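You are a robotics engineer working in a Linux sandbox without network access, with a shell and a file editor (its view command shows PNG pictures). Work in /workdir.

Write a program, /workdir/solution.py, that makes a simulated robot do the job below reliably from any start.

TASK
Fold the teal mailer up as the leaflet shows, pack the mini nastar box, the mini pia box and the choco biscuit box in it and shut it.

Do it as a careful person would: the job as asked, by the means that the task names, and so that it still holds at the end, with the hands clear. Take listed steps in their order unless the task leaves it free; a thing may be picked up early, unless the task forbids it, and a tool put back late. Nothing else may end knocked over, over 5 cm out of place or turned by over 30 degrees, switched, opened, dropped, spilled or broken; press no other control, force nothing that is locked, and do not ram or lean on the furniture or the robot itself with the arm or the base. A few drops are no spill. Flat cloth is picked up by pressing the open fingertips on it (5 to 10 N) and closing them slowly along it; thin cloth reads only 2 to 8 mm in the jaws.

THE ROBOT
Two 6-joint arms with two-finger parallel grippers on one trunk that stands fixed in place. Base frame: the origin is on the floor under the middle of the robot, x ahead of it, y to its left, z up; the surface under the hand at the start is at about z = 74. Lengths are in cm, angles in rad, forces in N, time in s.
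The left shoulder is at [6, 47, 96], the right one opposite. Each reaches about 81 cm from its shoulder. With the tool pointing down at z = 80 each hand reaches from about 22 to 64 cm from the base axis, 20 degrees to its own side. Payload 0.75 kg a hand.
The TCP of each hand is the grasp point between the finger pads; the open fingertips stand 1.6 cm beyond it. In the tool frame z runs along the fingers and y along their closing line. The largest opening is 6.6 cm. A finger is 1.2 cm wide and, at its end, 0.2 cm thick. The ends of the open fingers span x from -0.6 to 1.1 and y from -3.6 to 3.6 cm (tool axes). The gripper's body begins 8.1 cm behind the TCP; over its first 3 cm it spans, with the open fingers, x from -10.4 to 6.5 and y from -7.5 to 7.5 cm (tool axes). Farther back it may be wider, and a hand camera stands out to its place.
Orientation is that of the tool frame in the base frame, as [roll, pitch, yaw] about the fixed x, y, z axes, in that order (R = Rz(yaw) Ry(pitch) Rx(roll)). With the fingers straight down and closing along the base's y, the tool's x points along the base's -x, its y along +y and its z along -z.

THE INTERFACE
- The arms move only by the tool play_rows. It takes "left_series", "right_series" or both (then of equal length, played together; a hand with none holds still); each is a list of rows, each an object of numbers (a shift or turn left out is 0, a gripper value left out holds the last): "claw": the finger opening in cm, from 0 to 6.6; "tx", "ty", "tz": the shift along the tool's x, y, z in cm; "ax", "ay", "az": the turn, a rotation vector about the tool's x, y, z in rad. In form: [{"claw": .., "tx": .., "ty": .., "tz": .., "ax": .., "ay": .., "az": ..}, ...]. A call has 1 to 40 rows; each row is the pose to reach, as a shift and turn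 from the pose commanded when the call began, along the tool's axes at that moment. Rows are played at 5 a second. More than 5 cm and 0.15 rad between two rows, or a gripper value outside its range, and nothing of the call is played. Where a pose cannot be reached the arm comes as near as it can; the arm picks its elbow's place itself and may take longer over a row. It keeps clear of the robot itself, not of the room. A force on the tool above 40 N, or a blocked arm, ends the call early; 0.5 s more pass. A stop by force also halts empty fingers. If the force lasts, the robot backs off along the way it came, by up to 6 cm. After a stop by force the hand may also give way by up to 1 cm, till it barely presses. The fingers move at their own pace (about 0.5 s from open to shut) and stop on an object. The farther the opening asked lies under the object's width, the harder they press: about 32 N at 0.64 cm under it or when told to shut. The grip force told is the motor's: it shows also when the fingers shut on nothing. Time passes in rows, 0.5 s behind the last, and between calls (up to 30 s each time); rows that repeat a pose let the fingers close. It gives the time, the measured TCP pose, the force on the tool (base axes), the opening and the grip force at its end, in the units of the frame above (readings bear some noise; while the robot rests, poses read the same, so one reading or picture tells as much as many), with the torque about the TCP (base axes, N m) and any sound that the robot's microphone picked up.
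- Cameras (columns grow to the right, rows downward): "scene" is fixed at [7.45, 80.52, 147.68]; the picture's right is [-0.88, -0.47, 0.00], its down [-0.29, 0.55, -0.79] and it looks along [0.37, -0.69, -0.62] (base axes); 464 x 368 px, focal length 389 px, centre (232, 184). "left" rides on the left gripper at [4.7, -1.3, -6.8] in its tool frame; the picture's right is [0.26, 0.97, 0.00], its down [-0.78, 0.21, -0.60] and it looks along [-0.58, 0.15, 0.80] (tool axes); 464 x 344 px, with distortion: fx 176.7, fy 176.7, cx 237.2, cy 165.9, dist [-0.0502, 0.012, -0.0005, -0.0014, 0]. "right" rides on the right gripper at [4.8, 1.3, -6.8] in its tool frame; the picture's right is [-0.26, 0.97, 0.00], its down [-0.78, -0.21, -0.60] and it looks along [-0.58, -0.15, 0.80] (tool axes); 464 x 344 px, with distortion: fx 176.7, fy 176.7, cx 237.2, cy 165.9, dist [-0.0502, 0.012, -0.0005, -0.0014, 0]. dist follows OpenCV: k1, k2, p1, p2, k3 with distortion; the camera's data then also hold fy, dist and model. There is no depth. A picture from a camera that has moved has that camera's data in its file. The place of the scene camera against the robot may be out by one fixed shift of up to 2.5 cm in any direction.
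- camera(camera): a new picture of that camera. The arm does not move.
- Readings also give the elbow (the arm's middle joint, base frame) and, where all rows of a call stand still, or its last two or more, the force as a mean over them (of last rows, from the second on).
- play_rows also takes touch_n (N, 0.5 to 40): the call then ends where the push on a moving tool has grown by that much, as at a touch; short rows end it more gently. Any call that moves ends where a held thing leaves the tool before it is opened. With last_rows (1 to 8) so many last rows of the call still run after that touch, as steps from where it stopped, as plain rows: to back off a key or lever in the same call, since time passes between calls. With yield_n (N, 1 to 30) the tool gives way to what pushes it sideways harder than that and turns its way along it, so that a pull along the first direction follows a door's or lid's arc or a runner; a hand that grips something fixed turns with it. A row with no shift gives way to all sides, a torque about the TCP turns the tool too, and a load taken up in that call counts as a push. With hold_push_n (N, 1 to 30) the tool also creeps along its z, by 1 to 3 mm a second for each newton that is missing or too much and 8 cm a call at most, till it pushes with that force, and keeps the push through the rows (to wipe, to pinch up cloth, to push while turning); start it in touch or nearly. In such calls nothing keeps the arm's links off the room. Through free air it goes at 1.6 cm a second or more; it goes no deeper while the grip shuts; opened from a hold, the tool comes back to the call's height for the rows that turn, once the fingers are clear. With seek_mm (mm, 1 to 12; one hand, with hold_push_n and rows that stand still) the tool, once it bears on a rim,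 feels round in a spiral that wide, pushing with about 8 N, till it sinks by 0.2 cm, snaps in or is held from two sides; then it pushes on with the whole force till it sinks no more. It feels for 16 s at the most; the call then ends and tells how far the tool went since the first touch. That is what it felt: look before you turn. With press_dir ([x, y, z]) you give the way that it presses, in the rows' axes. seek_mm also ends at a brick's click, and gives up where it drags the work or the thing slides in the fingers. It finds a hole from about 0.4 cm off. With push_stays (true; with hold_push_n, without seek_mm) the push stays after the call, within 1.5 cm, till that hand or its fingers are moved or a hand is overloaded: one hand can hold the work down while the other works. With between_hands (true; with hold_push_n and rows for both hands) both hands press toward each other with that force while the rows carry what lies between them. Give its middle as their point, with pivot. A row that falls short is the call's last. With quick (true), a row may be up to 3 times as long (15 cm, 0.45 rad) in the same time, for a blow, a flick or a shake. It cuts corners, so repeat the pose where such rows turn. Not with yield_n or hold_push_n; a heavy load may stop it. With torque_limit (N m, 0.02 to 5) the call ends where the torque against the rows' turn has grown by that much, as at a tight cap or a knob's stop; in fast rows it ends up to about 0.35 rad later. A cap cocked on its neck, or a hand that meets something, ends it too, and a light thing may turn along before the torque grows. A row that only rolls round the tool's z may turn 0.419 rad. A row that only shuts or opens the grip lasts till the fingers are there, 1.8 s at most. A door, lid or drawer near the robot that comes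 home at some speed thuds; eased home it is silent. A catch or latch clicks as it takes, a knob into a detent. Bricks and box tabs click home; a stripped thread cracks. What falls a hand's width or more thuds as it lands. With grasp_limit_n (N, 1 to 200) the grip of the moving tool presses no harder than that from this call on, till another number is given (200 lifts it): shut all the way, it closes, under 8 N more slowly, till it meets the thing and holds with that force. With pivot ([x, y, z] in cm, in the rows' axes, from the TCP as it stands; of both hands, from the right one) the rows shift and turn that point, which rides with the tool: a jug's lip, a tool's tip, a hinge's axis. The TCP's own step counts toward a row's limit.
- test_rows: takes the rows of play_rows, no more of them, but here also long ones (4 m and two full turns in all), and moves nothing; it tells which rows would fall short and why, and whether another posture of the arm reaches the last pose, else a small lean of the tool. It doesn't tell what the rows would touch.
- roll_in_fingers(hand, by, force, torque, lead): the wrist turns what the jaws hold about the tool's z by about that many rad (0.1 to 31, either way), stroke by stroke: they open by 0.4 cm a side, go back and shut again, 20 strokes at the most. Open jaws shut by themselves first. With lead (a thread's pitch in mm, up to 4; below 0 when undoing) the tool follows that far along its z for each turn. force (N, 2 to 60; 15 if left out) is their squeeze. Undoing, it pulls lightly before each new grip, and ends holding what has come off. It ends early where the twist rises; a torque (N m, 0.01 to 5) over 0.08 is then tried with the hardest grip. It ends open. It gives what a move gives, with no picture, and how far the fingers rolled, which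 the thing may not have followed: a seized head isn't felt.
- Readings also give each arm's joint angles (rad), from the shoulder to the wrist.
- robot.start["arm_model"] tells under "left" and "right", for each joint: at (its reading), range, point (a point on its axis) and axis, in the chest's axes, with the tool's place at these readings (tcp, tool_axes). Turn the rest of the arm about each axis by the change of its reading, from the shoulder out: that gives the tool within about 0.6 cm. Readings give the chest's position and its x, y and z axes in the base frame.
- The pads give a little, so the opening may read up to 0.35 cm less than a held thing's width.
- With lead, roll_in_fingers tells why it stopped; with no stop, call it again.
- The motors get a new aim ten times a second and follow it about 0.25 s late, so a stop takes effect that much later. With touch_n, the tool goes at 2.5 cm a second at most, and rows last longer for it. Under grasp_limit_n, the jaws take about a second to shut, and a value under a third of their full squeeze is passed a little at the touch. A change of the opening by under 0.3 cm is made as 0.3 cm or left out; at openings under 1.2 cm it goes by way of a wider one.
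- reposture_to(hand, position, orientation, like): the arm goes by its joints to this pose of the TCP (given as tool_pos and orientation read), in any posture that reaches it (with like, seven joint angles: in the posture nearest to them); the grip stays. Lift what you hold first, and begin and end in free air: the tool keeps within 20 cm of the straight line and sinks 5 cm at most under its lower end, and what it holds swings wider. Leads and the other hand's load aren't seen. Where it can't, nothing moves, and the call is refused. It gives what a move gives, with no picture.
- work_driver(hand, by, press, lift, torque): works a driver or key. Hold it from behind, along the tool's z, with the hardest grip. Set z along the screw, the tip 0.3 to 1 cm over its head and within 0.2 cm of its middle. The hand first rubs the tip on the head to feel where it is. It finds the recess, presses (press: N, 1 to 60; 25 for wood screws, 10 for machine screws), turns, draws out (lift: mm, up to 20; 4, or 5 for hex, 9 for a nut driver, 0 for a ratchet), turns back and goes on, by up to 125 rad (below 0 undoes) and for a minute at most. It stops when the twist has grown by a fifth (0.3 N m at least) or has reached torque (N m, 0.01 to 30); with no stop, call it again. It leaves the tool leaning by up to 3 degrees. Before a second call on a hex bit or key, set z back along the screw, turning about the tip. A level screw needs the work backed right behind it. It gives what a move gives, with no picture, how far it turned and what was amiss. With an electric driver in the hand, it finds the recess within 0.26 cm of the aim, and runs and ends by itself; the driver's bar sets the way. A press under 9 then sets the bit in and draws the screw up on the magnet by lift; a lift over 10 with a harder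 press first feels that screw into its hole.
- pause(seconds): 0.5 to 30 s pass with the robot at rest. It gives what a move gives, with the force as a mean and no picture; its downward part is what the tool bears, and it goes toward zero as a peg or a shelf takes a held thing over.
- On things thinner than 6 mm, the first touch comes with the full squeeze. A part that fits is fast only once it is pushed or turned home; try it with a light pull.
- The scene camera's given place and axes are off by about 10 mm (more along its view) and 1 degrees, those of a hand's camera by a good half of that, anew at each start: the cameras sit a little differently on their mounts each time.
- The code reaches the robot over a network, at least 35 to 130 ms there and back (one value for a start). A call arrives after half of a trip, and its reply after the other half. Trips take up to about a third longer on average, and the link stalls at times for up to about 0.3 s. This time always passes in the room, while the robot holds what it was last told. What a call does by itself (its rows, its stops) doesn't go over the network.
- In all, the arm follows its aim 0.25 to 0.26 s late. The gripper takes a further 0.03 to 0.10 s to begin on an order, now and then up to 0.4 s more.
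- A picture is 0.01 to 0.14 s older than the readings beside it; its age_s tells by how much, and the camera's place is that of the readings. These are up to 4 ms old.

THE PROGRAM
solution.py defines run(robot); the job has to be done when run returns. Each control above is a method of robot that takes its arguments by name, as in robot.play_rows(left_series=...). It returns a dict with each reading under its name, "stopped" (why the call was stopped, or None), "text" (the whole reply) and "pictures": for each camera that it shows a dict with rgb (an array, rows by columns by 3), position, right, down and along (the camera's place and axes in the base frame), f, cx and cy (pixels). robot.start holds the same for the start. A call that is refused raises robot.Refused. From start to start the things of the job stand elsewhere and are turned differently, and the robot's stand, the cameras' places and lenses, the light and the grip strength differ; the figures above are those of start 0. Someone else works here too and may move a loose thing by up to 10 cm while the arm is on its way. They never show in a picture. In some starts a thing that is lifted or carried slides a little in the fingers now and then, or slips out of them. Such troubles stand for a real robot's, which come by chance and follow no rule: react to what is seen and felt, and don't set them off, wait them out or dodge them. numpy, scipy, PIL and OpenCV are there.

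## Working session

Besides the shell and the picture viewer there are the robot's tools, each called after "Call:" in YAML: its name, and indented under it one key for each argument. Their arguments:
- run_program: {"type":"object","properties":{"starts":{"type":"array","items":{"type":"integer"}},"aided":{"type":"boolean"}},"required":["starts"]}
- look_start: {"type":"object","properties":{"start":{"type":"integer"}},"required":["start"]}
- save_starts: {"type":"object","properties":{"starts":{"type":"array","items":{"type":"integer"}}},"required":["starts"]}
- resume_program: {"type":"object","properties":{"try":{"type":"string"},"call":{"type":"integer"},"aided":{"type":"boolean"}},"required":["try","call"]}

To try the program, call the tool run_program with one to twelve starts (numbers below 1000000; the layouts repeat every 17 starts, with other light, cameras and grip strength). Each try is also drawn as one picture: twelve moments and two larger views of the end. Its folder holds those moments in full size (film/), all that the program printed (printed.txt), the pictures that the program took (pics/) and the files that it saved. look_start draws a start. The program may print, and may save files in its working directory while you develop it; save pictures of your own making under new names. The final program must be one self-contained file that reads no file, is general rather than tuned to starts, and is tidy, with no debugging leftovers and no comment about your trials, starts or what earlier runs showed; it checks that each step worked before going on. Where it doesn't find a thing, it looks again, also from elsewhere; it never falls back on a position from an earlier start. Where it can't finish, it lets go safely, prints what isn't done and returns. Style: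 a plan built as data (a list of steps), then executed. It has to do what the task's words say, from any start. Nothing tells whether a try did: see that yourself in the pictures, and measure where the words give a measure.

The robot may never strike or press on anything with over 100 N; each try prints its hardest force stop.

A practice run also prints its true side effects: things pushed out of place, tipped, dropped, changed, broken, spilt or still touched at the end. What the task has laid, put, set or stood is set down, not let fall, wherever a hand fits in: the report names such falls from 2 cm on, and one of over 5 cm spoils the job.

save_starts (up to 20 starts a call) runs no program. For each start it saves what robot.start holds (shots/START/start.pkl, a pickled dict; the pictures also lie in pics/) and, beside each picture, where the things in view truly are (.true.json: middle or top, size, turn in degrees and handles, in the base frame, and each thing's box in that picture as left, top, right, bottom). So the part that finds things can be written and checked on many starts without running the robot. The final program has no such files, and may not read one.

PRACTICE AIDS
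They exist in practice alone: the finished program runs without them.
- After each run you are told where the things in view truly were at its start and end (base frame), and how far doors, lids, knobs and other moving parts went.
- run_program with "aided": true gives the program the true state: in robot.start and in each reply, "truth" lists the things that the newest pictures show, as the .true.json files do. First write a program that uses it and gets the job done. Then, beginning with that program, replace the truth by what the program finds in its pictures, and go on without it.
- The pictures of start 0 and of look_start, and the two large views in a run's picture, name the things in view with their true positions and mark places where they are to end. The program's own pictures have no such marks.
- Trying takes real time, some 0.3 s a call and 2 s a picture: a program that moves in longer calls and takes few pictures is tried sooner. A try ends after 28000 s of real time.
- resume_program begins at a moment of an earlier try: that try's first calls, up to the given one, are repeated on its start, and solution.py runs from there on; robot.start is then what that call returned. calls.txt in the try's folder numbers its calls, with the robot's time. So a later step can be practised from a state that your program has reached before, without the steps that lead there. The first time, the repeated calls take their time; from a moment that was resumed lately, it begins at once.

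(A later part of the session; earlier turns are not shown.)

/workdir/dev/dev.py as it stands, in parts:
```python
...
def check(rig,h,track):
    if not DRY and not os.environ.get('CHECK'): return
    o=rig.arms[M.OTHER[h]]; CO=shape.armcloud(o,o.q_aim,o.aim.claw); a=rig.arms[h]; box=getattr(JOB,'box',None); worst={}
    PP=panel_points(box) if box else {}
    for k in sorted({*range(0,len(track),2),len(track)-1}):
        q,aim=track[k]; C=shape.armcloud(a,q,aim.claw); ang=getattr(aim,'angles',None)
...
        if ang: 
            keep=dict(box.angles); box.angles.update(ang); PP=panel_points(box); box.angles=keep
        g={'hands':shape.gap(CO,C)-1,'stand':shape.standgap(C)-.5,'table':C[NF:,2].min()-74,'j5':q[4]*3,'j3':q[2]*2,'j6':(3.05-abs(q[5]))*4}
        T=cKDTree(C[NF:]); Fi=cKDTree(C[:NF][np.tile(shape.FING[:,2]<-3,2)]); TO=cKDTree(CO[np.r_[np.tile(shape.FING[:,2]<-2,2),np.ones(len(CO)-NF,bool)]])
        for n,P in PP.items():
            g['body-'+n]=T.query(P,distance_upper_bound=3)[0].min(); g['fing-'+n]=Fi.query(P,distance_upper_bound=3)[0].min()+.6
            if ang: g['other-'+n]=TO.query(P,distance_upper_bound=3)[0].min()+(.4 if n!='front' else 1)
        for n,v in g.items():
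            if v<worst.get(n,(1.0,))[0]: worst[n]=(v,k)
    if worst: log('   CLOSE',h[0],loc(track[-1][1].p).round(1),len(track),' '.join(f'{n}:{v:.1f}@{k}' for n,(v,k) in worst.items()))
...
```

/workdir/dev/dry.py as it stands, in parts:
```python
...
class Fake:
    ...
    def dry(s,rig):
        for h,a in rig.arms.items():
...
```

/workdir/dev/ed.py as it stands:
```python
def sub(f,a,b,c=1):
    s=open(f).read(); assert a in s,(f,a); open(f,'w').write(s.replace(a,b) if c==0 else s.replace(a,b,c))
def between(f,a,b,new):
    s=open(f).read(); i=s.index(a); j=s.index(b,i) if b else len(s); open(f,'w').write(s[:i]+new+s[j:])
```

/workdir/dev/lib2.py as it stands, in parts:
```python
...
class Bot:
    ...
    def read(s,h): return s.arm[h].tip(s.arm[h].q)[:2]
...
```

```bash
        def reducer_override(s,o): return (_cls,(o.__name__,)) if isinstance(o,type) and getattr(M,o.__name__,None) is o and o.__name__ in('Arm','Aim','Mailer','Belief','Bench') else NotImplemented
    with open(f'cp_{name.replace(" ","_")}.pkl','wb') as f: Pk(f).dump((st,JOB.rig.arms,TRUTH))
    log('==',name,'at',JOB.rig.reply['clock'])
def _cls(n): return getattr(M,n)
def restore(run,name):
    st,JOB.rig.arms,T=pickle.load(open(f'/workdir/runs/{run}/cp_{name.replace(" ","_")}.pkl','rb')); JOB.__dict__.update(st); TRUTH.update(T)
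''')
between(f,"def pack(",None,"def save(): pickle.dump(REC,open('rec.pkl','wb'))\n")
sub(f,"def seen(cam,reply,tag=''):\n    tr={t['name']:t for t in reply.get('truth',[])}; TRUTH.update(tr); rig=JOB.rig","def seen(cam,reply,tag='',show=False):\n    global LAST\n    LAST=tr={t['name']:t for t in reply.get('truth',[])}; TRUTH.update(tr); rig=JOB.rig")
sub(f,"tag=tag,clock=","tag=tag or sys._getframe(2).f_code.co_name,before=(JOB.belief.state,JOB.belief.P.copy()) if getattr(JOB,'belief',None) else None,earlier=sys._getframe(2).f_locals.get('earlier'),locked=set(getattr(JOB,'locked',())),clock=")
sub(f,"    if tr and not DRY:\n","    if tr and show:\n")
sub(f,"log('  see',cam[0]","log('  peek',cam[0]")
sub(f,"    if 'arm_model' in robot.start: return robot.start\n","    if 'arm_model' in robot.start: pickle.dump(robot.start,open('start.pkl','wb')); return robot.start\n")
E
cat > dev/build.sh <<'E'
#!/bin/bash
# build.sh "<RESUME>" "<UNTIL>" "<more settings>"
cd /workdir
{ echo "import sys; sys.path.insert(0,'/workdir/dev'); import dev, types"; cat src/{core,model,vision,track,bench,fold,handle,plan,job}.py; echo "dev.RESUME=${1:-None}; dev.UNTIL=${2:-None}; ${3:-pass}"; echo "dev.M=types.SimpleNamespace(**globals())"; } > solution.py
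E
cat > dev/dry.py <<'E'
"""dry run: S=layout [W=x,y,yaw] python3 dev/dry.py"""
import sys,pickle,runpy,os,glob,numpy as np
os.chdir('/workdir'); sys.path[:0]=['/workdir','/workdir/dev']; import rect,dev
g=runpy.run_path('/workdir/solution.py'); S=int(os.environ.get('S',5)); M=dev.M
class Fake:
    def __init__(s):
        s.start=pickle.load(open(f'/workdir/shots/{S}/start.pkl','rb')); s.r=dict(s.start); s.r['text']=''; s.r['stopped']=None; s.T=rect.truth(S)
    def dry(s,rig):
        for h,a in rig.arms.items():
            q=np.zeros(7); q[M.JOINTS]=a.q_aim; s.r[h+'_joint angles']=q; s.r[h+'_gripper_width']=a.aim.claw
    def play_rows(s,**k):
        s.r['clock']+=.5+.2*len(k.get('left_series',k.get('right_series'))); return dict(s.r)
    def camera(s,camera): return s.start
    def pause(s,seconds): s.r['clock']+=seconds; return dict(s.r)
def survey(self):
    V=[self.picture(c) for c in('scene','left','right')]; t=self.robot.T['teal mailer']; b=M.Mailer(*t['centre'][:2],t['yaw']); B=M.Belief(self.rig.arms,b)
    for v in V: B.absorb(v)
    for v in V: B.place(v)
    self.bench=M.Bench(V,b); self.bench.unseen=(M.MAP_Y<-58)|(M.MAP_Y>56); self.bench.fixtures&=(M.MAP_X>45)&(M.MAP_Y>-8); b.pose=np.array([*t['centre'][:2],t['yaw']],float); b.z=74.; b.angles={n:0. for n in b.angles}
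    self.box=b; self.belief=B; B.absorb=B.touch=lambda *a,**k:True
    for a in self.rig.arms.values(): a.calibrate(np.zeros(6))
    for n in M.GOODS: t=self.robot.T.get(n,dict(centre=[40,-40],yaw=0)); self.bench.places[n]=np.array([*t['centre'][:2],t['yaw']],float)
    self.bench.find=lambda n,*a,**k:self.bench.places[n]
    for h in M.HANDS: self.retire(h)
    self.tour(M.MIDDLE,M.SURVEY); self.workplace=np.array(eval(os.environ['W']),float) if 'W' in os.environ else self.choose_workplace(); dev.log('workplace',self.workplace)
M.Job.survey=survey; M.Rig.touch_down=lambda *a,**k:0; M.Rig.learn=lambda *a:0; dev.checkpoint=lambda n:dev.log('==',n)
os.makedirs('/tmp/dry',exist_ok=True); [os.remove(f) for f in glob.glob('/tmp/dry/*.png')]; f=Fake(); os.chdir('/tmp/dry'); dev.DRY=True; dev.QUIET=True; dev.save=lambda:0; g['run'](f)
print(''.join(l for l in open('log.txt') if not l.startswith('==')),'dry time',f.r['clock'])
if dev.CLOUD: np.save('/tmp/cloud.npy',np.vstack(dev.CLOUD))
E
python3 - <<'E'
exec(open('/workdir/dev/ed.py').read())
f='dev/dev.py'
sub(f,"        if ang: \n","        if box and getattr(JOB,'holding',None): CLOUD.append(box.local(C[::3]))\n        if ang: \n")
sub(f,"_PP={}\n","_PP={}; CLOUD=[]\n")
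sub(f,"def snap(tag=''):\n    if not DRY: return","def snap(tag=''):\n    if not DRY or not os.environ.get('SNAP'): return")
E
dev/build.sh; time dev/dr.sh
```

```text
- None survey 
   CLOSE l [-22.7  12.4  22. ] 22 j6:0.1@21
   CLOSE l [-1.2  7.3 14. ] 50 j6:0.6@0
   CLOSE r [36.7  4.  22. ] 22 j6:0.1@21
   CLOSE r [14.7  5.1 14. ] 50 j6:0.6@0
workplace [ 37.3  -1.  -90. ]
- None clear_away 
   CLOSE r [20.3 24.3 11.8] 27 j6:0.8@26
   good choco bis [  61.8  -10.9 -160. ] fill 0.96
   carry right [ 61.8 -10.9  20. ] -24 (array([ 58., -28.,  90.]), 0.95) 180
   CLOSE r [20.3 24.3  8.3] 1 j6:0.9@0
   CLOSE r [20.3 24.3  3.3] 5 j6:0.9@0
   CLOSE r [20.3 24.3  0.8] 6 j6:1.0@0
   CLOSE r [20.3 24.3  0.8] 7 j6:1.0@0
   width 0.0
   CLOSE r [36.7 18.2  3.8] 21 j6:1.0@0
   good choco bis [ 58. -28.  90.] fill 0.96
   good mini pia  [ 34.4 -26.7 109. ] fill 0.96
   carry right [ 34.4 -26.7 109. ] 0 (array([ 34., -40., 120.]), 0.95) 0
   width 0.0
   good mini pia  [ 34. -40. 120.] fill 0.96
   good mini nast [ 22.4  25.3 104. ] fill 0.96
   good mini nast [ 24.9   29.63 104.  ] fill 0.96
   carry left [ 24.9   29.63 104.  ] 0 (array([28., 36.,  0.]), 0.95) 0
   CLOSE l [-25.   -6.6   0.8] 6 stand:0.3@4
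   CLOSE l [-25.   -6.6   0.8] 7 stand:0.3@0
   width 0.0
   good mini nast [28. 36.  0.] fill 0.96
- None calibrate 
   CLOSE l [-10.  -0.   9.] 33 j6:0.4@32
   CLOSE l [-12.  -0.   8.] 33 j6:0.8@0
   CLOSE r [10.  0.  9.] 33 j6:0.6@32
- right pry front (2.2, -12.2) (0, -1) (1, 0) 1 {'front': 88} 3.8 
   CLOSE l [0.5 2.5 0.6] 16 body-left outer:1.0@2
   CLOSE r [  3.3 -10.1   1.6] 5 stand:0.8@4
   CLOSE r [ 3.3 -9.1  0.4] 9 stand:0.9@0
   CLOSE r [ 2.  -1.7  7.1] 40 j5:0.6@6
- right pry right back ear (12.86, 8.6) (1, 0) (0, -1) 1 {'right back ear': 48} 2.5 
   CLOSE l [0.5 2.5 0.6] 10 body-left outer:1.0@0
   CLOSE l [ 0.5  2.5 10. ] 6 body-left outer:1.0@0
- right crease_back 156 -68 
   CLOSE r [ 6.5 11.7  7.8] 4 fing-right wing:1.0@0
   CLOSE r [ 6.5 -1.7  6.1] 20 fing-right wing:0.7@0 other-left wing:0.8@16
   dwell [0. 0. 0.]
   CLOSE r [ 6.5  5.5 10. ] 13 fing-right wing:0.7@0 other-left wing:0.6@4
- right swing_front 151 
   dwell [ 0. -0.  0.]
- right crease_tab back ear 158 
   CLOSE r [5.6 3.5 3.2] 22 fing-right wing:0.8@20 body-right top:1.0@18 table:1.0@20 body-right outer:0.9@20
   CLOSE r [5.5 4.2 3.2] 4 fing-right wing:0.7@0 body-right outer:0.9@0
   CLOSE r [9.2 3.7 2.5] 9 fing-right wing:0.7@0 body-right outer:0.9@0 body-right top:0.9@0 body-right inner:1.0@2
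- right crease_tab front ear 158 
   CLOSE r [10.7 -8.2  3.6] 7 j5:0.7@6
   CLOSE r [ 5.5 -3.7  3.3] 21 j5:0.7@0
- left crease_tab back ear 158 
   CLOSE r [ 3.5 -5.   5.1] 4 fing-front:1.0@0
   CLOSE r [ 3.5 -5.   5.1] 7 fing-front:1.0@0
   CLOSE l [-5.6  3.5  3.2] 22 fing-left wing:0.7@20 table:1.0@20 body-left wing:0.9@20 body-left outer:0.9@20
   CLOSE l [-5.5  4.2  3.2] 4 body-left wing:0.9@0 fing-left wing:0.8@0 body-left outer:0.9@0
   CLOSE l [-9.2  3.7  2.5] 9 fing-left wing:0.7@0 body-left outer:0.9@0 body-left top:1.0@2
- left crease_tab front ear 158 
   CLOSE l [-10.7  -8.2   3.6] 7 j5:0.9@6
   CLOSE l [-5.5 -3.7  3.3] 21 j5:0.9@0
- left pry left inner (-23.92, -2) (-1, 0) (0, -1) 1 {'left top': 14, 'left inner': 46} 2.2 
   CLOSE l [-16.9  -1.8   6.1] 30 j5:0.8@8
   CLOSE l [-20.8  -2.    3.5] 5 j5:0.9@4
   CLOSE l [-20.8  -2.    8.5] 4 j5:0.9@0
- left raise_side 
   CLOSE l [-13.1  -3.9   7. ] 11 fing-left inner:0.8@10
   CLOSE l [-7.6 -5.3  8.2] 10 fing-left inner:0.8@4
   CLOSE l [-17.6  -5.3   6.4] 8 fing-left inner:0.7@0
- left roll_side 
   CLOSE l [-7.7 -0.4  1.8] 29 fing-left inner:0.6@14
   CLOSE l [-8.5 -0.4  1.8] 6 fing-left back ear:0.8@0 body-left inner:0.2@0
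   CLOSE l [-8.5 -0.4  1.8] 5 fing-left back ear:0.8@0 body-left inner:0.2@0
   CLOSE l [-8.5 -0.4  1.3] 8 fing-left back ear:0.7@0 body-left inner:0.2@0
   CLOSE l [-8.5 -0.4  1.3] 5 fing-left back ear:0.8@0 body-left inner:0.3@0
   CLOSE l [-8.5 -0.4  1.8] 5 fing-left back ear:0.8@0 body-left inner:0.2@0
   CLOSE l [-8.5 -0.4  1.3] 12 fing-left back ear:0.7@2 body-left inner:0.2@2
   CLOSE l [-8.5 -0.4  1.3] 9 fing-left back ear:0.8@0 body-left inner:0.3@0
   CLOSE l [-8.5 -0.4  1.8] 5 fing-left back ear:0.8@0 body-left inner:0.2@0
   CLOSE l [-8.5 -0.4  1.3] 15 fing-left back ear:0.7@4 body-left inner:0.2@4
   CLOSE l [-8.5 -0.4  1.3] 12 fing-left back ear:0.8@0 body-left inner:0.3@0
   CLOSE l [-8.5 -0.4  1.3] 2 fing-left back ear:0.8@0 body-left inner:0.3@0
- right pry right inner (23.92, -2) (1, 0) (0, -1) 1 {'right top': 14, 'right inner': 46} 2.2 
   CLOSE r [ 3.5 -5.   5.1] 7 fing-front:1.0@0
   CLOSE l [-3.5 -5.   5.1] 5 fing-left top:1.0@4
   CLOSE l [-3.5 -5.   5.1] 4 fing-left top:1.0@0
   CLOSE l [-3.5 -5.   5.1] 7 fing-left top:1.0@0
   CLOSE r [16.9 -1.8  6.1] 30 other-left top:0.8@0 other-left inner:1.0@0 j5:0.8@10
   CLOSE r [20.8 -2.   3.5] 5 j5:0.9@4
   CLOSE r [20.8 -2.   8.5] 4 j5:0.9@0
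- right raise_side 
   CLOSE r [17.3 -3.   3.5] 11 other-left top:0.8@4 other-left inner:1.0@4
   CLOSE r [13.1 -3.9  7. ] 11 other-left top:0.8@0 other-left inner:1.0@0 fing-right inner:0.8@10
   CLOSE r [ 7.6 -5.3  8.2] 10 other-left top:0.8@0 other-left inner:1.0@0 fing-right inner:0.8@4
   CLOSE r [17.6 -5.3  6.4] 8 fing-right inner:0.7@0
- right roll_side 
   CLOSE r [ 7.7 -0.4  1.8] 29 fing-right inner:0.7@12 other-left top:0.8@16 other-left inner:1.0@16
   CLOSE r [ 8.5 -0.4  1.8] 6 fing-right back ear:0.8@0 body-right inner:0.3@0
   CLOSE r [ 8.5 -0.4  1.8] 5 fing-right back ear:0.8@0 body-right inner:0.3@0
   CLOSE r [ 8.5 -0.4  1.3] 8 fing-right back ear:0.7@0 body-right inner:0.2@0 body-right wing:1.0@4
   CLOSE r [ 8.5 -0.4  1.3] 5 fing-right back ear:0.8@0 body-right wing:1.0@0 body-right inner:0.2@0
   CLOSE r [ 8.5 -0.4  1.8] 5 fing-right back ear:0.8@0 body-right inner:0.3@0
   CLOSE r [ 8.5 -0.4  1.3] 12 fing-right back ear:0.7@2 body-right inner:0.2@0 body-right wing:1.0@8
   CLOSE r [ 8.5 -0.4  1.3] 9 fing-right back ear:0.8@0 body-right wing:1.0@0 body-right inner:0.2@0
   CLOSE r [ 8.5 -0.4  1.8] 5 fing-right back ear:0.8@0 body-right inner:0.3@0
   CLOSE r [ 8.5 -0.4  1.3] 15 fing-right back ear:0.7@4 body-right inner:0.2@2 body-right wing:1.0@10
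   CLOSE r [ 8.5 -0.4  1.3] 12 fing-right back ear:0.8@0 body-right wing:1.0@0 body-right inner:0.2@0
   CLOSE r [ 8.5 -0.4  1.3] 2 fing-right back ear:0.8@0 body-right wing:1.0@0 body-right inner:0.2@0
   CLOSE r [ 8.5 -0.4  1.3] 4 body-right wing:1.0@0
   CLOSE r [ 8.5 -0.4  9.8] 6 body-right wing:1.0@0
- None pack mini nastar box 
   CLOSE l [-3.5 -5.   5.1] 7 fing-left top:1.0@0
   CLOSE l [-3.5 -5.   5.1] 2 fing-left top:1.0@0
   CLOSE l [-3.5 -5.  10. ] 4 fing-left top:1.0@0
   good mini nast [28. 36.  0.] fill 0.96
   carry left [28. 36.  0.] 0 (array([ 37.3,  -1. , -92. ]), 2.45) 180
   width 0.0
   CLOSE l [0.  0.  2.5] 12 body-lid:0.2@10
   CLOSE l [0.  0.  2.5] 4 fing-front:0.8@0 fing-back:0.7@0 body-lid:0.2@0 fing-lid:0.7@0
   CLOSE l [ 0.   0.  12.5] 6 fing-front:0.8@0 fing-back:0.7@0 body-lid:0.2@0 fing-lid:0.7@0
   good mini nast [ 37.3  -1.  -92. ] fill 0.96
- None pack mini pia box 
   good mini pia  [ 34. -40. 120.] fill 0.96
   carry right [ 34. -40. 120.] 0 (array([ 37.3,  -1. , -92. ]), 2.95) 180
   width 0.0
   CLOSE r [0. 0. 3.] 12 body-lid:0.4@10
   CLOSE r [0. 0. 3.] 4 fing-front:0.8@0 fing-back:0.6@0 body-lid:0.4@0 fing-lid:0.7@0
   CLOSE r [ 0.  0. 13.] 6 fing-front:0.8@0 fing-back:0.6@0 body-lid:0.4@0 fing-lid:0.7@0
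   good mini pia  [ 37.3  -1.  -92. ] fill 0.96
- None pack choco biscuit box 
   good choco bis [ 58. -28.  90.] fill 0.96
   carry right [ 58. -28.  90.] 0 (array([ 37.3,  -1. , -92. ]), 4.55) 180
   width 0.0
   good choco bis [ 37.3  -1.  -92. ] fill 0.96
- right crease_flap 140 
   CLOSE r [ 5.7  6.7 14.3] 25 fing-right wing:0.6@22
   CLOSE r [ 5.7  7.5 17.5] 17 fing-right wing:0.6@2
- right crease_tab wing 158 
   CLOSE r [ 4.9  5.9 11.5] 17 fing-right wing:0.9@0
   CLOSE r [ 4.8  6.5 11.1] 4 fing-lid:0.9@0 fing-right wing:0.7@0
- left crease_tab wing 158 
   CLOSE l [-4.9  5.9 11.5] 17 fing-left wing:0.7@0 fing-lid:0.9@16
   CLOSE l [-4.8  6.5 11.1] 4 fing-lid:0.8@0
- right tuck 
   CLOSE r [-0.1 -4.2  7. ] 12 fing-lid:0.7@10
 dry time 1087.999999999999
real	0m21.093s
user	0m21.020s
sys	0m0.168s
```

```bash
cd /workdir && python3 - <<'E'
exec(open('/workdir/dev/ed.py').read())
f='dev/dev.py'
sub(f,"if v<worst.get(n,(1.0,))[0]","if v<worst.get(n,(float(os.environ.get('TH',.55)),))[0]")
sub(f,"'j6':(3.05-abs(q[5]))*4}","'j6':(3.05-abs(q[5]))*20}")
E
cat > dev/dr.sh <<'E'
#!/bin/bash
cd /workdir; python3 dev/dry.py | grep -v -E '^   (width|good|dwell)' | awk '/^- /{h=$0;next}{if(h!=""){print h;h=""};print}' | awk '{k=$0; gsub(/[-0-9.@ ]/,"",k)} k!=p{print} {p=k}' | cut -c1-150
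E
sed -i "s#os.makedirs('/tmp/dry',exist_ok=True); \[os.remove(f) for f in glob.glob('/tmp/dry/\*.png')\]; f=Fake(); os.chdir('/tmp/dry')#D='/tmp/dry'+os.environ.get('D',''); os.makedirs(D,exist_ok=True); [os.remove(f) for f in glob.glob(D+'/*.png')]; f=Fake(); os.chdir(D)#" dev/dry.py
(D=a S=11 W=37.3,-6,-100 dev/dr.sh > /tmp/a.txt &  D=b S=1 W=37.3,-9,-105 dev/dr.sh > /tmp/b.txt; wait); cat /tmp/a.txt; echo; cat /tmp/b.txt
```

```text
Could not measure the blank: the left hand cannot reach [39.  4. 83.]. Not done: measure the blank; keep the room free; raise the front wall; stand th
- None survey 
workplace [  37.3   -6.  -100. ]
- None clear_away 
   carry right [ 47.6 -32.3 196. ] 0 (array([ 56., -36.,   0.]), 0.95) 180
- None calibrate 
TROUBLE the left hand cannot reach [39.  4. 83.]
 dry time 149.9

Could not measure the blank: the left hand cannot reach [40.  1. 83.]. Not done: measure the blank; keep the room free; raise the front wall; stand th
- None survey 
workplace [  37.3   -9.  -105. ]
- None clear_away 
   carry right [  63.4  -33.5 -118. ] 0 (array([ 60., -44.,  60.]), 0.95) 180
   carry left [  39.7   12.9 -166. ] 0 (array([40., 28.,  0.]), 0.95) 180
- None calibrate 
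TROUBLE the left hand cannot reach [40.  1. 83.]
 dry time 209.29999999999993
```

```bash
cd /workdir && ls && wc -l src/*.py && cat src/core.py
```

```text
bak
dev
geo.py
leaf.png
m.png
pics
r.png
rect.py
runs
shots
solution.py
src
start0
   98 src/bench.py
  286 src/core.py
  342 src/fold.py
  228 src/handle.py
  152 src/job.py
  102 src/model.py
   55 src/plan.py
  169 src/track.py
  191 src/vision.py
 1623 total
import re
from collections import Counter, namedtuple
from itertools import islice, product

import numpy as np
import cv2
from scipy.linalg import block_diag
from scipy.ndimage import map_coordinates
from scipy.optimize import minimize
from scipy.spatial.transform import Rotation

HANDS = ('left', 'right')
SIDE = {'left': -1, 'right': 1}
OTHER = {'left': 'right', 'right': 'left'}
UP = np.array([0, 0, 1.0])
OPEN = 6.6
TIP = np.array([0.38, 0, 1.62])                      # middle of the fingertips, tool frame
JOINTS = [0, 1, 3, 4, 5, 6]
STIFFNESS = np.array([75, 250, 227, 78, 100, 10.4])  # N m / rad
LAG = np.array([4.5, 11, 8, 3, 3.5, 7]) * 1e-3       # rad by which friction holds a joint back
STAND = (17.6, 84.3)                                 # the robot's base board reaches that far ahead and up
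HULL = np.array([(x, s * y, z) for s in (-1, 1) for x, y, z in (  # outer corners of the open gripper, from its tips
    (-2.9, 6, -6), (2.4, 6, -6), (-2.2, 6.2, -9), (1.8, 6.2, -9), (0, 7.6, -9.9), (6.1, 2.4, -8.2), (-10.9, 2.1, -10.8))])


class Trouble(Exception):
    """A step did not work out."""


def sind(a):
    return np.sin(np.radians(a))


def cosd(a):
    return np.cos(np.radians(a))


def unit(v):
    v = np.asarray(v, float)
    return v / np.linalg.norm(v)


def rot(v):
    return cv2.Rodrigues(np.asarray(v, float))[0]


def rotvec(R):
    return Rotation.from_matrix(R).as_rotvec()


def wrap(a, period=360):
    return (a + period / 2) % period - period / 2


def span(a, b, step):
    """Values from a (left out) to b in even steps."""
    return np.linspace(a, b, int(np.ceil(abs(b - a) / step)) + 1)[1:]


class Aim:
    """Where the middle of the fingertips is to be, how the tool lies, its opening and the force it exerts."""

    def __init__(self, p, R, claw, push=(0, 0, 0)):
        self.p, self.R, self.claw, self.push = np.array(p, float), R, claw, np.array(push, float)

    def but(self, shift=0.0, back=0.0, claw=None, push=None):
        return Aim(self.p + shift - back * self.R[:, 2], self.R, self.claw if claw is None else claw,
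                   self.push if push is None else push)

    def towards(self, other, f):
        return Aim(self.p + f * (other.p - self.p), self.R @ rot(f * rotvec(self.R.T @ other.R)),
                   self.claw + f * (other.claw - self.claw), self.push + f * (other.push - self.push))


class Arm:
    """Kinematics of one arm, with the offsets between its read and its true joint angles."""

    def __init__(self, model, chest):
        self.at = np.array(model['at'])[JOINTS]
        self.low, self.high = np.array(model['range'])[JOINTS].T + [[0.03], [-0.03]]
        self.points = np.array(model['point'])[JOINTS] + chest
        self.axes = [unit(model['axis'][j]) for j in JOINTS]
        self.tcp = np.array(model['tcp']) + chest
        self.tool = Rotation.from_matrix(np.array(model['tool_axes']).T).as_matrix()
        self.offsets = np.zeros(6)
        self.lag = np.zeros(6)
        self.sag = np.zeros(6)
        self.q = self.q_aim = self.q_sent = self.aim = self.width = None

    def chain(self, q):
        R, t, axes, points = np.eye(3), np.zeros(3), [], []
        for axis, point, angle in zip(self.axes, self.points, q - self.at):
            axes.append(R @ axis)
            points.append(R @ point + t)
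            turn = rot(axis * angle)
            t, R = t + R @ (point - turn @ point), R @ turn
        return R @ self.tcp + t, R @ self.tool, np.array(axes), np.array(points)

    def tip(self, q):
        p, R, axes, points = self.chain(q + self.offsets)
        return p + R @ TIP, R, axes, points

    def solve(self, aim, q):
        """Joint angles near q that reach the aim, or None."""
        for _ in range(60):
            p, R, axes, points = self.tip(q)
            error = np.r_[aim.p - p, 20 * rotvec(aim.R @ R.T)]
            if np.abs(error).max() < 0.004:
                return q
            J = np.vstack([np.cross(axes, p - points).T, 20 * axes.T])
            step = np.linalg.solve(J.T @ J + 0.05 * np.eye(6), J.T @ error)
            q = np.clip(q + step / max(1, np.abs(step).max() / 0.3), self.low, self.high)
        return None

    def posture(self, aim):
        """Joint angles for the aim with the elbow up and the wrist bent down, or None."""
        x, y, _ = aim.p - 21.7 * aim.R[:, 2] - self.points[1]
        for roll in (0, -1.6, 1.6, -2.8, 2.8):
            q = self.solve(aim, np.array([np.arctan2(y, x) * self.axes[0][2], 0.4, 1.3, 0, 1.2, roll]))
            if q is not None and q[4] > 0.15 and q[2] > 0.3 and abs(q[3]) < 2.75:
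                return q
        return None

    def track(self, aims, last, q, step):
        """Rows of (joint angles, aim) along straight lines from last through the aims."""
        rows = []
        for aim in aims:
            count = max(1, np.linalg.norm(aim.p - last.p) / step, np.linalg.norm(aim.push - last.push) / 3,
                        np.linalg.norm(rotvec(last.R.T @ aim.R)) / 0.11)
            for f in span(0, 1, 1 / count + 1e-9):
                between = last.towards(aim, f)
                between.angles = getattr(aim, 'angles', None)  #DEV
                q = self.solve(between, q)
                if q is None:
                    raise Trouble(f'a hand cannot reach {between.p.round()}')
                rows.append((q, between))
            last = aim
        return rows

    def can(self, first, *aims):
        """Whether the hand gets through these aims with its elbow bent and clear of the base board."""
        q = self.posture(first)
        try:
            rows = q is not None and [(q, first)] + self.track(aims, first, q, 4)
        except Trouble:
            return False
        return rows and all(q[2] > 0.45 and not ((a.p + HULL @ a.R.T)[:, ::2] < STAND).all(axis=1).any() for q, a in rows)

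    def command(self, q, push):
        """Joint angles to send so that the soft joints come to q and exert the push."""
        self.lag = np.clip(self.lag + 3 * (q - self.q_aim), -LAG, LAG)
        self.q_aim = q
        p, _, axes, points = self.tip(q)
        return q + self.lag + self.sag + np.cross(axes, p - points) @ push / 100 / STIFFNESS

    def calibrate(self, offsets):
        self.offsets = offsets
        self.aim = Aim(*self.tip(self.q_aim)[:2], self.aim.claw, self.aim.push)

    def settle(self):
        """Take the measured pose as the commanded one."""
        self.q_aim = self.q_sent = self.q
        self.lag, self.sag = np.zeros(6), np.zeros(6)
        self.aim = Aim(*self.tip(self.q)[:2], self.aim.claw if self.aim else self.width)


class Rig:
    """Moves the two arms."""

    def __init__(self, robot):
        self.robot = robot
        self.loaded = False
        self.clicks = 0
        start = robot.start
        start = dev.start(robot)  #DEV
        self.arms = {h: Arm(start['arm_model'][h], start['chest position']) for h in HANDS}
        self.note(start)
        for arm in self.arms.values():
            arm.settle()

    def note(self, reply):
        self.reply = reply
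        self.clicks += 'click' in reply.get('text', '')
        for hand, arm in self.arms.items():
            arm.q = np.array(reply[hand + '_joint angles'])[JOINTS]
            arm.width = reply[hand + '_gripper_width']

    def play(self, hand, track, **options):
        """Play a list of (joint angles, aim). Returns False if a load was lost on the way."""
        arm, other = self.arms[hand], self.arms[OTHER[hand]]
        dev.check(self, hand, track)  #DEV
        rows = [(q, arm.command(q, aim.push), aim) for q, aim in track]
        while rows:
            series, used = [], []
            p0, R0 = arm.chain(arm.q_sent)[:2]
            for index, (q, sent, aim) in enumerate(rows):
                (p1, R1), (p2, R2) = arm.chain(arm.q_sent)[:2], arm.chain(sent)[:2]
                parts = int(max(np.linalg.norm(p2 - p1) / 4.4, np.linalg.norm(rotvec(R1.T @ R2)) / 0.135)) + 1
                if len(series) + parts > 40:
                    break
                for k in range(1, parts + 1):
                    p, R = arm.chain(arm.q_sent + (sent - arm.q_sent) * k / parts)[:2]
                    values = np.r_[R0.T @ (p - p0), rotvec(R0.T @ R), np.clip(aim.claw, 0, OPEN)]
                    series.append(dict(zip(('tx', 'ty', 'tz', 'ax', 'ay', 'az', 'claw'), map(float, values))))
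                    used.append(index + 1)
                arm.q_sent, arm.aim = sent, aim
            dev.before(self)  #DEV
            self.note(self.robot.play_rows(**{hand + '_series': series}, **options))
            dev.moved(self, hand)  #DEV
            stop = self.reply['stopped']
            if 'out of reach' in self.reply['text'] and not stop:
                arm.settle()
                raise Trouble(f'the {hand} hand fell short')
            if stop:
                if 'held thing left' not in stop or self.loaded:
                    arm.settle()
                    other.settle()
                    if 'held thing left' in stop:
                        return False
                    raise Trouble(f'the {hand} hand was stopped')
                arm.q_sent, other.q_sent = arm.q, other.q
                self.play(OTHER[hand], [(other.q_aim, other.aim)])
                row = re.search(r'row (\d+)', stop)
                used = used[:int(row[1])] if row else used
                rows = rows[used[-1]:] or rows[-1:]
            else:
                rows = rows[used[-1]:]
        return True

    def go(self, hand, *aims, step=1.0, rest=1, **options):
        """Move the fingertips along straight lines through the aims, step cm a row."""
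        arm = self.arms[hand]
        track = arm.track(aims, arm.aim, arm.q_aim, step)
        return self.play(hand, track + track[-1:] * rest, **options)

    def swing(self, hand, aim):
        """Move through free air by the joints."""
        arm = self.arms[hand]
        goal = arm.posture(aim)
        if goal is None:
            raise Trouble(f'the {hand} hand cannot reach {aim.p.round()}')
        rows = max(np.abs(goal - arm.q_aim).max() / 0.12, np.linalg.norm(aim.p - arm.aim.p) / 3.5, 1)
        self.play(hand, [(arm.q_aim + f * (goal - arm.q_aim), aim) for f in span(0, 1, 1 / rows)])
        self.learn(hand)

    def learn(self, hand):
        """At rest in free air: note how far the joints hang off their command."""
        arm = self.arms[hand]
        arm.sag += 0.6 * (arm.q_aim - arm.q)

    def trim(self, hand, tolerance=0.15):
        """Shift the command until the soft arm has truly come to its aim."""
        arm = self.arms[hand]
        goal = arm.aim.p
        for _ in range(3):
            error = goal - arm.tip(arm.q)[0]
            if not tolerance < np.linalg.norm(error) < 2.5 or not self.go(hand, arm.aim.but(np.clip(0.8 * error, -1, 1))):
                break

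    def dwell(self, hand):
        """Keep a fold at its aim for some seconds, while its crease gives."""
        arm = self.arms[hand]
        goal = arm.aim.p
        for _ in range(3):
            self.wait(0.8)
            self.go(hand, arm.aim.but(np.clip(0.7 * (goal - arm.tip(arm.q)[0]), -0.7, 0.7)))
        self.wait(2.5)
        dev.log('   dwell', dev.JOB.box.R.T @ (arm.tip(arm.q)[0] - goal))  #DEV

    def lift_force(self, hand):
        return self.reply.get(hand + '_mean force', self.reply[hand + '_force'])[2]

    def touch_down(self, hand, depth, force=4.0):
        """Lower the hand in small steps until something holds it up. Returns the height of the fingertips."""
        arm, free = self.arms[hand], self.lift_force(hand)
        for _ in span(0, depth, 0.2):
            self.go(hand, arm.aim.but(-0.2 * UP))
            if self.lift_force(hand) > max(free, 2) + force:
                return arm.tip(arm.q)[0][2]
        raise Trouble(f'the {hand} hand met nothing')

    def grip(self, hand, claw, limit=200, rest=3):
        return self.go(hand, self.arms[hand].aim.but(claw=claw), rest=rest, grasp_limit_n=limit)

    def wait(self, seconds):
        self.note(self.robot.pause(seconds=seconds))
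```

```bash
cd /workdir && cat src/model.py src/plan.py src/job.py
```

```text
# The mailer. Its frame: u along the long side, v toward the lid, w up; fold angles in degrees.
TABLE = 74.0
CARD = 0.3
WALL_V, WALL_H, EAR_U, SIDE_U, LID_V, WING_U, FLAP_V = 4.9, 7.3, 8.48, 8.83, 12.19, 7.68, 21.66
TOP_U, INNER_U, END_U, WING_TIP = 16.12, 16.8, 23.92, (14.0, 17.6)


def mirrored(half):
    return half + [(-u, v) for u, v in half[::-1]]


def panel_table():
    """name: (parent, point on the hinge, hinge axis, outline in the flat blank)"""
    table = {
        'base': (None, None, None, mirrored([(SIDE_U, -4.9), (SIDE_U, 4.9)])),
        'front': ('base', (0, -WALL_V), (-1, 0, 0), mirrored([(8.45, -4.9), (8.45, -12.2)])),
        'back': ('base', (0, WALL_V), (1, 0, 0), mirrored([(8.45, 4.9), (8.45, LID_V)])),
        'lid': ('back', (0, LID_V), (1, 0, 0), mirrored([(7.7, LID_V), (7.7, FLAP_V)])),
        'flap': ('lid', (0, FLAP_V), (1, 0, 0),
                 mirrored([(7.2, FLAP_V), (7.2, 26.3), (6.95, 27.3), (6.2, 28.08), (5.2, 28.35)])),
    }
    ear = [(8.45, 5.2), (12.5, 5.2), (12.86, 5.6), (12.86, 10.45), (10.3, 11.9), (8.45, 12.0)]
    wing = [(7.7, 12.45), (9.3, 12.8), (10.7, 13.5), (12.3, 14.7), (14.0, 16.5), (14.0, 18.7), (7.7, 21.03)]
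    for hand, s in SIDE.items():
        for name, parent, u, outline in (
                ('front ear', 'front', EAR_U, [(u, -v) for u, v in ear]),
                ('back ear', 'back', EAR_U, ear),
                ('wing', 'lid', WING_U, wing),
                ('outer', 'base', SIDE_U, [(SIDE_U, -5), (TOP_U, -5), (TOP_U, 5), (SIDE_U, 5)]),
                ('top', hand + ' outer', TOP_U, [(TOP_U, -4.62), (INNER_U, -4.62), (INNER_U, 4.62), (TOP_U, 4.62)]),
                ('inner', hand + ' top', INNER_U, [(INNER_U, -4.62), (END_U, -4.33), (END_U, 4.33), (INNER_U, 4.62)])):
            table[f'{hand} {name}'] = (parent, (s * u, 0), (0, -s, 0), [(s * a, b) for a, b in outline])
    return table


PANELS = panel_table()


def panel_pose(name, angles):
    """Rotation and shift that take a panel from the flat blank to its folded place."""
    parent, point, axis, _ = PANELS[name]
    if parent is None:
        return np.eye(3), np.zeros(3)
    R, t = panel_pose(parent, angles)
    turn, point = rot(np.radians(angles.get(name, 0)) * np.array(axis)), np.array([*point, CARD / 2])
    return R @ turn, t + R @ (point - turn @ point)


def folded(name, point, angles):
    R, t = panel_pose(name, angles)
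    return np.asarray(point, float) @ R.T + t


def heading(azimuth, elevation):
    return np.array([cosd(elevation) * cosd(azimuth), cosd(elevation) * sind(azimuth), sind(elevation)])


class Mailer:
    """What is known of the mailer: its place and its fold angles."""

    def __init__(self, x, y, yaw, z=TABLE):
        self.pose = np.array([x, y, yaw], float)
        self.z = z
        self.angles = {name: 0.0 for name in PANELS if name != 'base'}

    @property
    def R(self):
        return rot(UP * np.radians(self.pose[2]))

    def world(self, point):
        return np.asarray(point, float) @ self.R.T + [*self.pose[:2], self.z]

    def local(self, point):
        return (np.asarray(point, float) - [*self.pose[:2], self.z]) @ self.R

    def aim(self, tip, wrist, across, claw, lens, push=(0, 0, 0), centred=False):
        """An aim given in the mailer's frame.

        One fingertip (or with centred, the middle of both) is at tip, the wrist lies in the direction wrist,
        the other finger in the direction across, and the hand's camera is on the side lens."""
        z = -unit(wrist)
        y = unit(np.asarray(across, float) - z * (z @ across))
        middle = np.asarray(tip, float) + (0 if centred else claw / 2 * y)
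        y = y * np.sign(np.cross(y, z) @ lens)
        return Aim(self.world(middle), self.R @ np.column_stack([np.cross(y, z), y, z]), claw, self.R @ push)

    def side_aim(self, hand, tip, azimuth, elevation, roll, claw, push=(0, 0, 0), centred=False):
        """An aim for a hand that comes from its own end of the mailer.

        The wrist lies at the elevation, swung toward the lid by the azimuth. Without roll the other finger is
        above the one at tip and the camera faces the front; roll turns the other finger toward the lid."""
        flip = np.array([SIDE[hand], 1, 1])
        above, beside = heading(azimuth + 180, 90 - elevation), heading(azimuth + 90, 0)
        return self.aim(tip, flip * heading(azimuth, elevation), flip * (above * cosd(roll) + beside * sind(roll)),
                        claw, flip * (above * sind(roll) - beside * cosd(roll)), push, centred)


def lookup(table, key):
    """Interpolate in a table of key: values."""
    return [np.interp(key, list(table), column) for column in zip(*table.values())]


# The plan. Poses are (fingertips in the mailer's frame for the right hand, azimuth, elevation, roll).
MIDDLE = Mailer(36, 0, -90)
PARK = ((21, -3, 15), 0, 38, 0)
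SURVEY = [((30, 8, 22), 0, 88, 150), ((8, 6, 14), 0, 85, 150), ((10, 2, 10), 0, 45, 90), ((16, -2, 9), 10, 30, 0),
          ((14, 2, 12), 5, 50, -45), ((6, -2, 16), 0, 88, 0), ((22, 6, 22), 0, 88, 0), ((36, -4, 22), 0, 90, 0)]
CLOSE_SURVEY = [((14, 0, 9), 0, 25, -30), ((6, -3, 9), 0, 88, 0), ((10, 0, 9), 0, 80, 150), ((12, 0, 8), 0, 40, 90), PARK]
TRIES = 4
GOOD_GRIP = 8

# hand: the one that works; move: a method and its values; goal: ranges of fold angles, or a method that tells;
# hold: how the other hand holds the mailer meanwhile.
Step = namedtuple('Step', 'hand move goal hold', defaults=(None, None))
BY_FRONT, BY_SIDE = ('pinch_front',), ('hold_side',)
BY_END = ('hold', -14.5, 0.8, 0, 28)
MAKE_ROOM = Step(None, ('clear_away',), ('has_room',))
PRY_FRONT = Step('right', ('pry', 'front', (2.2, -12.2), (0, -1), (1, 0), 1, {'front': 88}, 3.8), {'front': (35, 110)},
                 ('hold', 0.5, 2.5, 14, 25, 47, 90, OPEN, (0, -5)))


def tab(hand, kind, hold):
    return f'fold the {hand} {kind} in', [Step(hand, ('crease_tab', kind, 158), {f'{hand} {kind}': (86, 125)}, hold)]


def side_wall(hand):
    s, outer, top, inner = SIDE[hand], hand + ' outer', hand + ' top', hand + ' inner'
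    return f'roll the {hand} side wall over the ears', [
        Step(hand, ('pry', inner, (s * END_U, -2), (s, 0), (0, -1), 1, {top: 14, inner: 46}, 2.2), {inner: (10, 120)}, BY_FRONT),
        Step(hand, ('raise_side',), {outer: (38, 100)}, BY_FRONT),
        Step(hand, ('roll_side',), ('is_locked', hand), BY_FRONT)]


PLAN = [
    ('find the things', [Step(None, ('survey',))]),
    ('make room', [MAKE_ROOM]),
    ('lay the blank square', [Step(None, ('drag',), ('lies_square',))]),
    ('measure the blank', [Step(None, ('calibrate',))]),
    ('keep the room free', [MAKE_ROOM]),
    ('raise the front wall', [PRY_FRONT]),
    ('stand the back wall up', [
        Step('right', ('pry', 'right back ear', (12.86, 8.6), (1, 0), (0, -1), 1, {'right back ear': 48}, 2.5),
             {'right back ear': (19, 60)}, ('hold', -3, 8.3, 5, 25, 52, 90, OPEN, (5, 0))),
        Step('right', ('raise_back', 82), {'back': (35, 110)}, ('hold', -4.5, -1.7, 0, 22, 80, 180, 0)),
        Step('right', ('crease_back', 156, -68), {'back': (82, 110)}, BY_END)]),
    ('stand the front wall up', [PRY_FRONT, Step('right', ('swing_front', 151), {'front': (82, 110)}, BY_END)]),
    *[tab(hand, kind, BY_FRONT) for hand in HANDS[::-1] for kind in ('back ear', 'front ear')],
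    *[side_wall(hand) for hand in HANDS],
    *[(f'pack the {name}', [Step(None, ('pack', name), ('is_packed', name))]) for name in GOODS],
    ('fold the tuck flap', [Step('right', ('crease_flap', 140), {'flap': (70, 110)}, BY_SIDE)]),
    *[tab(hand, 'wing', BY_SIDE) for hand in HANDS[::-1]],
    ('shut the lid', [
        Step('right', ('tip_lid', 58), {'lid': (12, 100)}, BY_SIDE),
        Step('right', ('tuck',), {'lid': (85, 100)})]),
]


class Job(Folding, Handling):
    """Carries the plan out."""

    def __init__(self, robot):
        dev.JOB = self  #DEV
        self.robot, self.rig = robot, Rig(robot)
        self.box = self.belief = self.bench = self.workplace = self.holding = None
        self.locked, self.packed, self.extra = set(), [], 0

    # Looking

    def picture(self, camera):
        reply = self.robot.camera(camera=camera)
        dev.seen(camera, reply)  #DEV
        hand = camera if camera in HANDS else None
        return View(reply['pictures'][camera], hand, self.rig.arms.get(hand))

    def tour(self, frame, poses):
        """Pictures of both hands from these poses, and one of the scene camera."""
        views = []
        for hand in HANDS:
            for (u, v, w), *grip in poses:
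                self.rig.swing(hand, frame.side_aim(hand, (SIDE[hand] * u, v, w), *grip, OPEN, centred=True))
                views.append(self.picture(hand))
        return views + [self.picture('scene')]

    def survey(self):
        """Find the blank, the goods and the free table, and calibrate arms and cameras on the blank."""
        views = [self.picture(camera) for camera in ('scene', *HANDS)]
        for hand in HANDS:
            self.retire(hand)
        views += self.tour(MIDDLE, SURVEY)
        evidence = np.mean([view.top_down(view.card, TABLE) for view in views if view.p[2] > TABLE + 20], axis=0)
        self.box = Mailer(*best_place(evidence, BLANK, range(-180, 180, 4), 32)[1:])
        self.belief = Belief(self.rig.arms, self.box)
        used = [self.belief.absorb(view) for view in views]
        dev.report(self, used)  #DEV
        if sum(used) < len(views) / 2:
            raise Trouble('the flat mailer was not found')
        for view in views:
            self.belief.place(view)
        self.bench = Bench(views, self.box)
        self.workplace = self.choose_workplace()
        dev.log('   workplace', self.workplace, self.bench.places)  #DEV

    def calibrate(self):
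        """Look at the blank once more where it is to be folded, and feel its height with both hands."""
        views = self.tour(self.box, CLOSE_SURVEY)
        used = [self.belief.absorb(view) for view in views]
        dev.report(self, used)  #DEV
        for name, place in self.bench.places.items():
            found = self.bench.find(name, views)
            self.bench.places[name] = place if found is None else found
        for hand in HANDS:
            self.hold(hand, SIDE[hand] * 11, 0, 0, 9, 89, 0, 3)
            self.belief.touch(hand, CARD)
            self.leave(hand)
            self.park(hand)
        self.inspect('right')

    def inspect(self, hand, earlier=None, shift=0.7):
        """See where the mailer lies now, and the angles of the folds that have been worked on since earlier."""
        box, belief = self.box, self.belief
        if dev.DRY: return  #DEV
        moved = [name for name in HINGED if earlier and box.angles[name] != earlier[name] and name not in self.locked]
        belief.doubt(shift, 3 * shift)
        for name in HINGED:
            raised = any(abs(box.angles[hinge]) > 4 for hinge in lineage(name))
            belief.loosen(name, 1 if name in self.locked else 3 if raised or name in moved else 0.3)
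        views = []
        for camera in (hand, 'scene', OTHER[hand]):
            views.append(self.picture(camera))
            if belief.absorb(views[-1], moved) or belief.search(views[-1]):
                break
            dev.log('   no fit', camera, belief.debug)  #DEV
        else:
            raise Trouble('the mailer is not where it was')
        if moved:
            belief.place(views[0])
            belief.scan(views[0], moved, earlier)
            belief.absorb(views[0])
        dev.report(self)  #DEV

    # Working

    def park(self, hand):
        (u, v, w), *grip = PARK
        self.rig.swing(hand, self.box.side_aim(hand, (SIDE[hand] * u, v, w), *grip, OPEN, centred=True))

    def retire(self, hand):
        (u, v, w), *grip = SURVEY[-1]
        self.rig.swing(hand, MIDDLE.side_aim(hand, (SIDE[hand] * u, v, w), *grip, OPEN, centred=True))

    def change_hold(self, wanted):
        """Have the named hand hold the mailer in the named way, or neither."""
        if wanted == self.holding:
            return
        if self.holding:
            hand, self.holding = self.holding[0], None
            self.let_go(hand)
            self.park(hand)
            self.inspect(hand)
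        if wanted:
            self.holding = hand, way, *values = wanted
            getattr(self, way)(hand, *values)
            self.inspect(OTHER[hand])

    def reached(self, goal):
        if isinstance(goal, dict):
            return all(low <= self.box.angles[name] <= high for name, (low, high) in goal.items())
        return getattr(self, goal[0])(*goal[1:])

    def attempt(self, step):
        move, *values = step.move
        dev.log('-', step.hand, *step.move, self.extra or '')  #DEV
        self.change_hold(step.hold and (OTHER[step.hand], *step.hold))
        if step.hand is None:
            getattr(self, move)(*values)
            return
        earlier = dict(self.box.angles)
        getattr(self, move)(step.hand, *values)
        self.park(step.hand)
        self.inspect(step.hand, earlier)

    def work_through(self, steps):
        """Go on from the last step whose goal is reached, until that is the last of them."""
        tries = Counter()
        while True:
            done = [i for i, step in enumerate(steps) if (self.reached(step.goal) if step.goal else tries[i])]
            index = max(done, default=-1) + 1
            if index == len(steps):
                return
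            if tries[index] == TRIES:
                raise Trouble(f'it did not work in {TRIES} tries')
            self.extra = tries[index]
            tries[index] += 1
            self.attempt(steps[index])


def run(robot):
    job = Job(robot)
    for index, (task, steps) in enumerate(PLAN):
        if dev.skip(job, task): continue  #DEV
        try:
            job.work_through(steps)
        except Trouble as trouble:
            print(f'Could not {task}: {trouble}. Not done:', '; '.join(task for task, _ in PLAN[index:]))
            dev.log('TROUBLE', trouble)  #DEV
            break
    dev.finish(job)  #DEV
```

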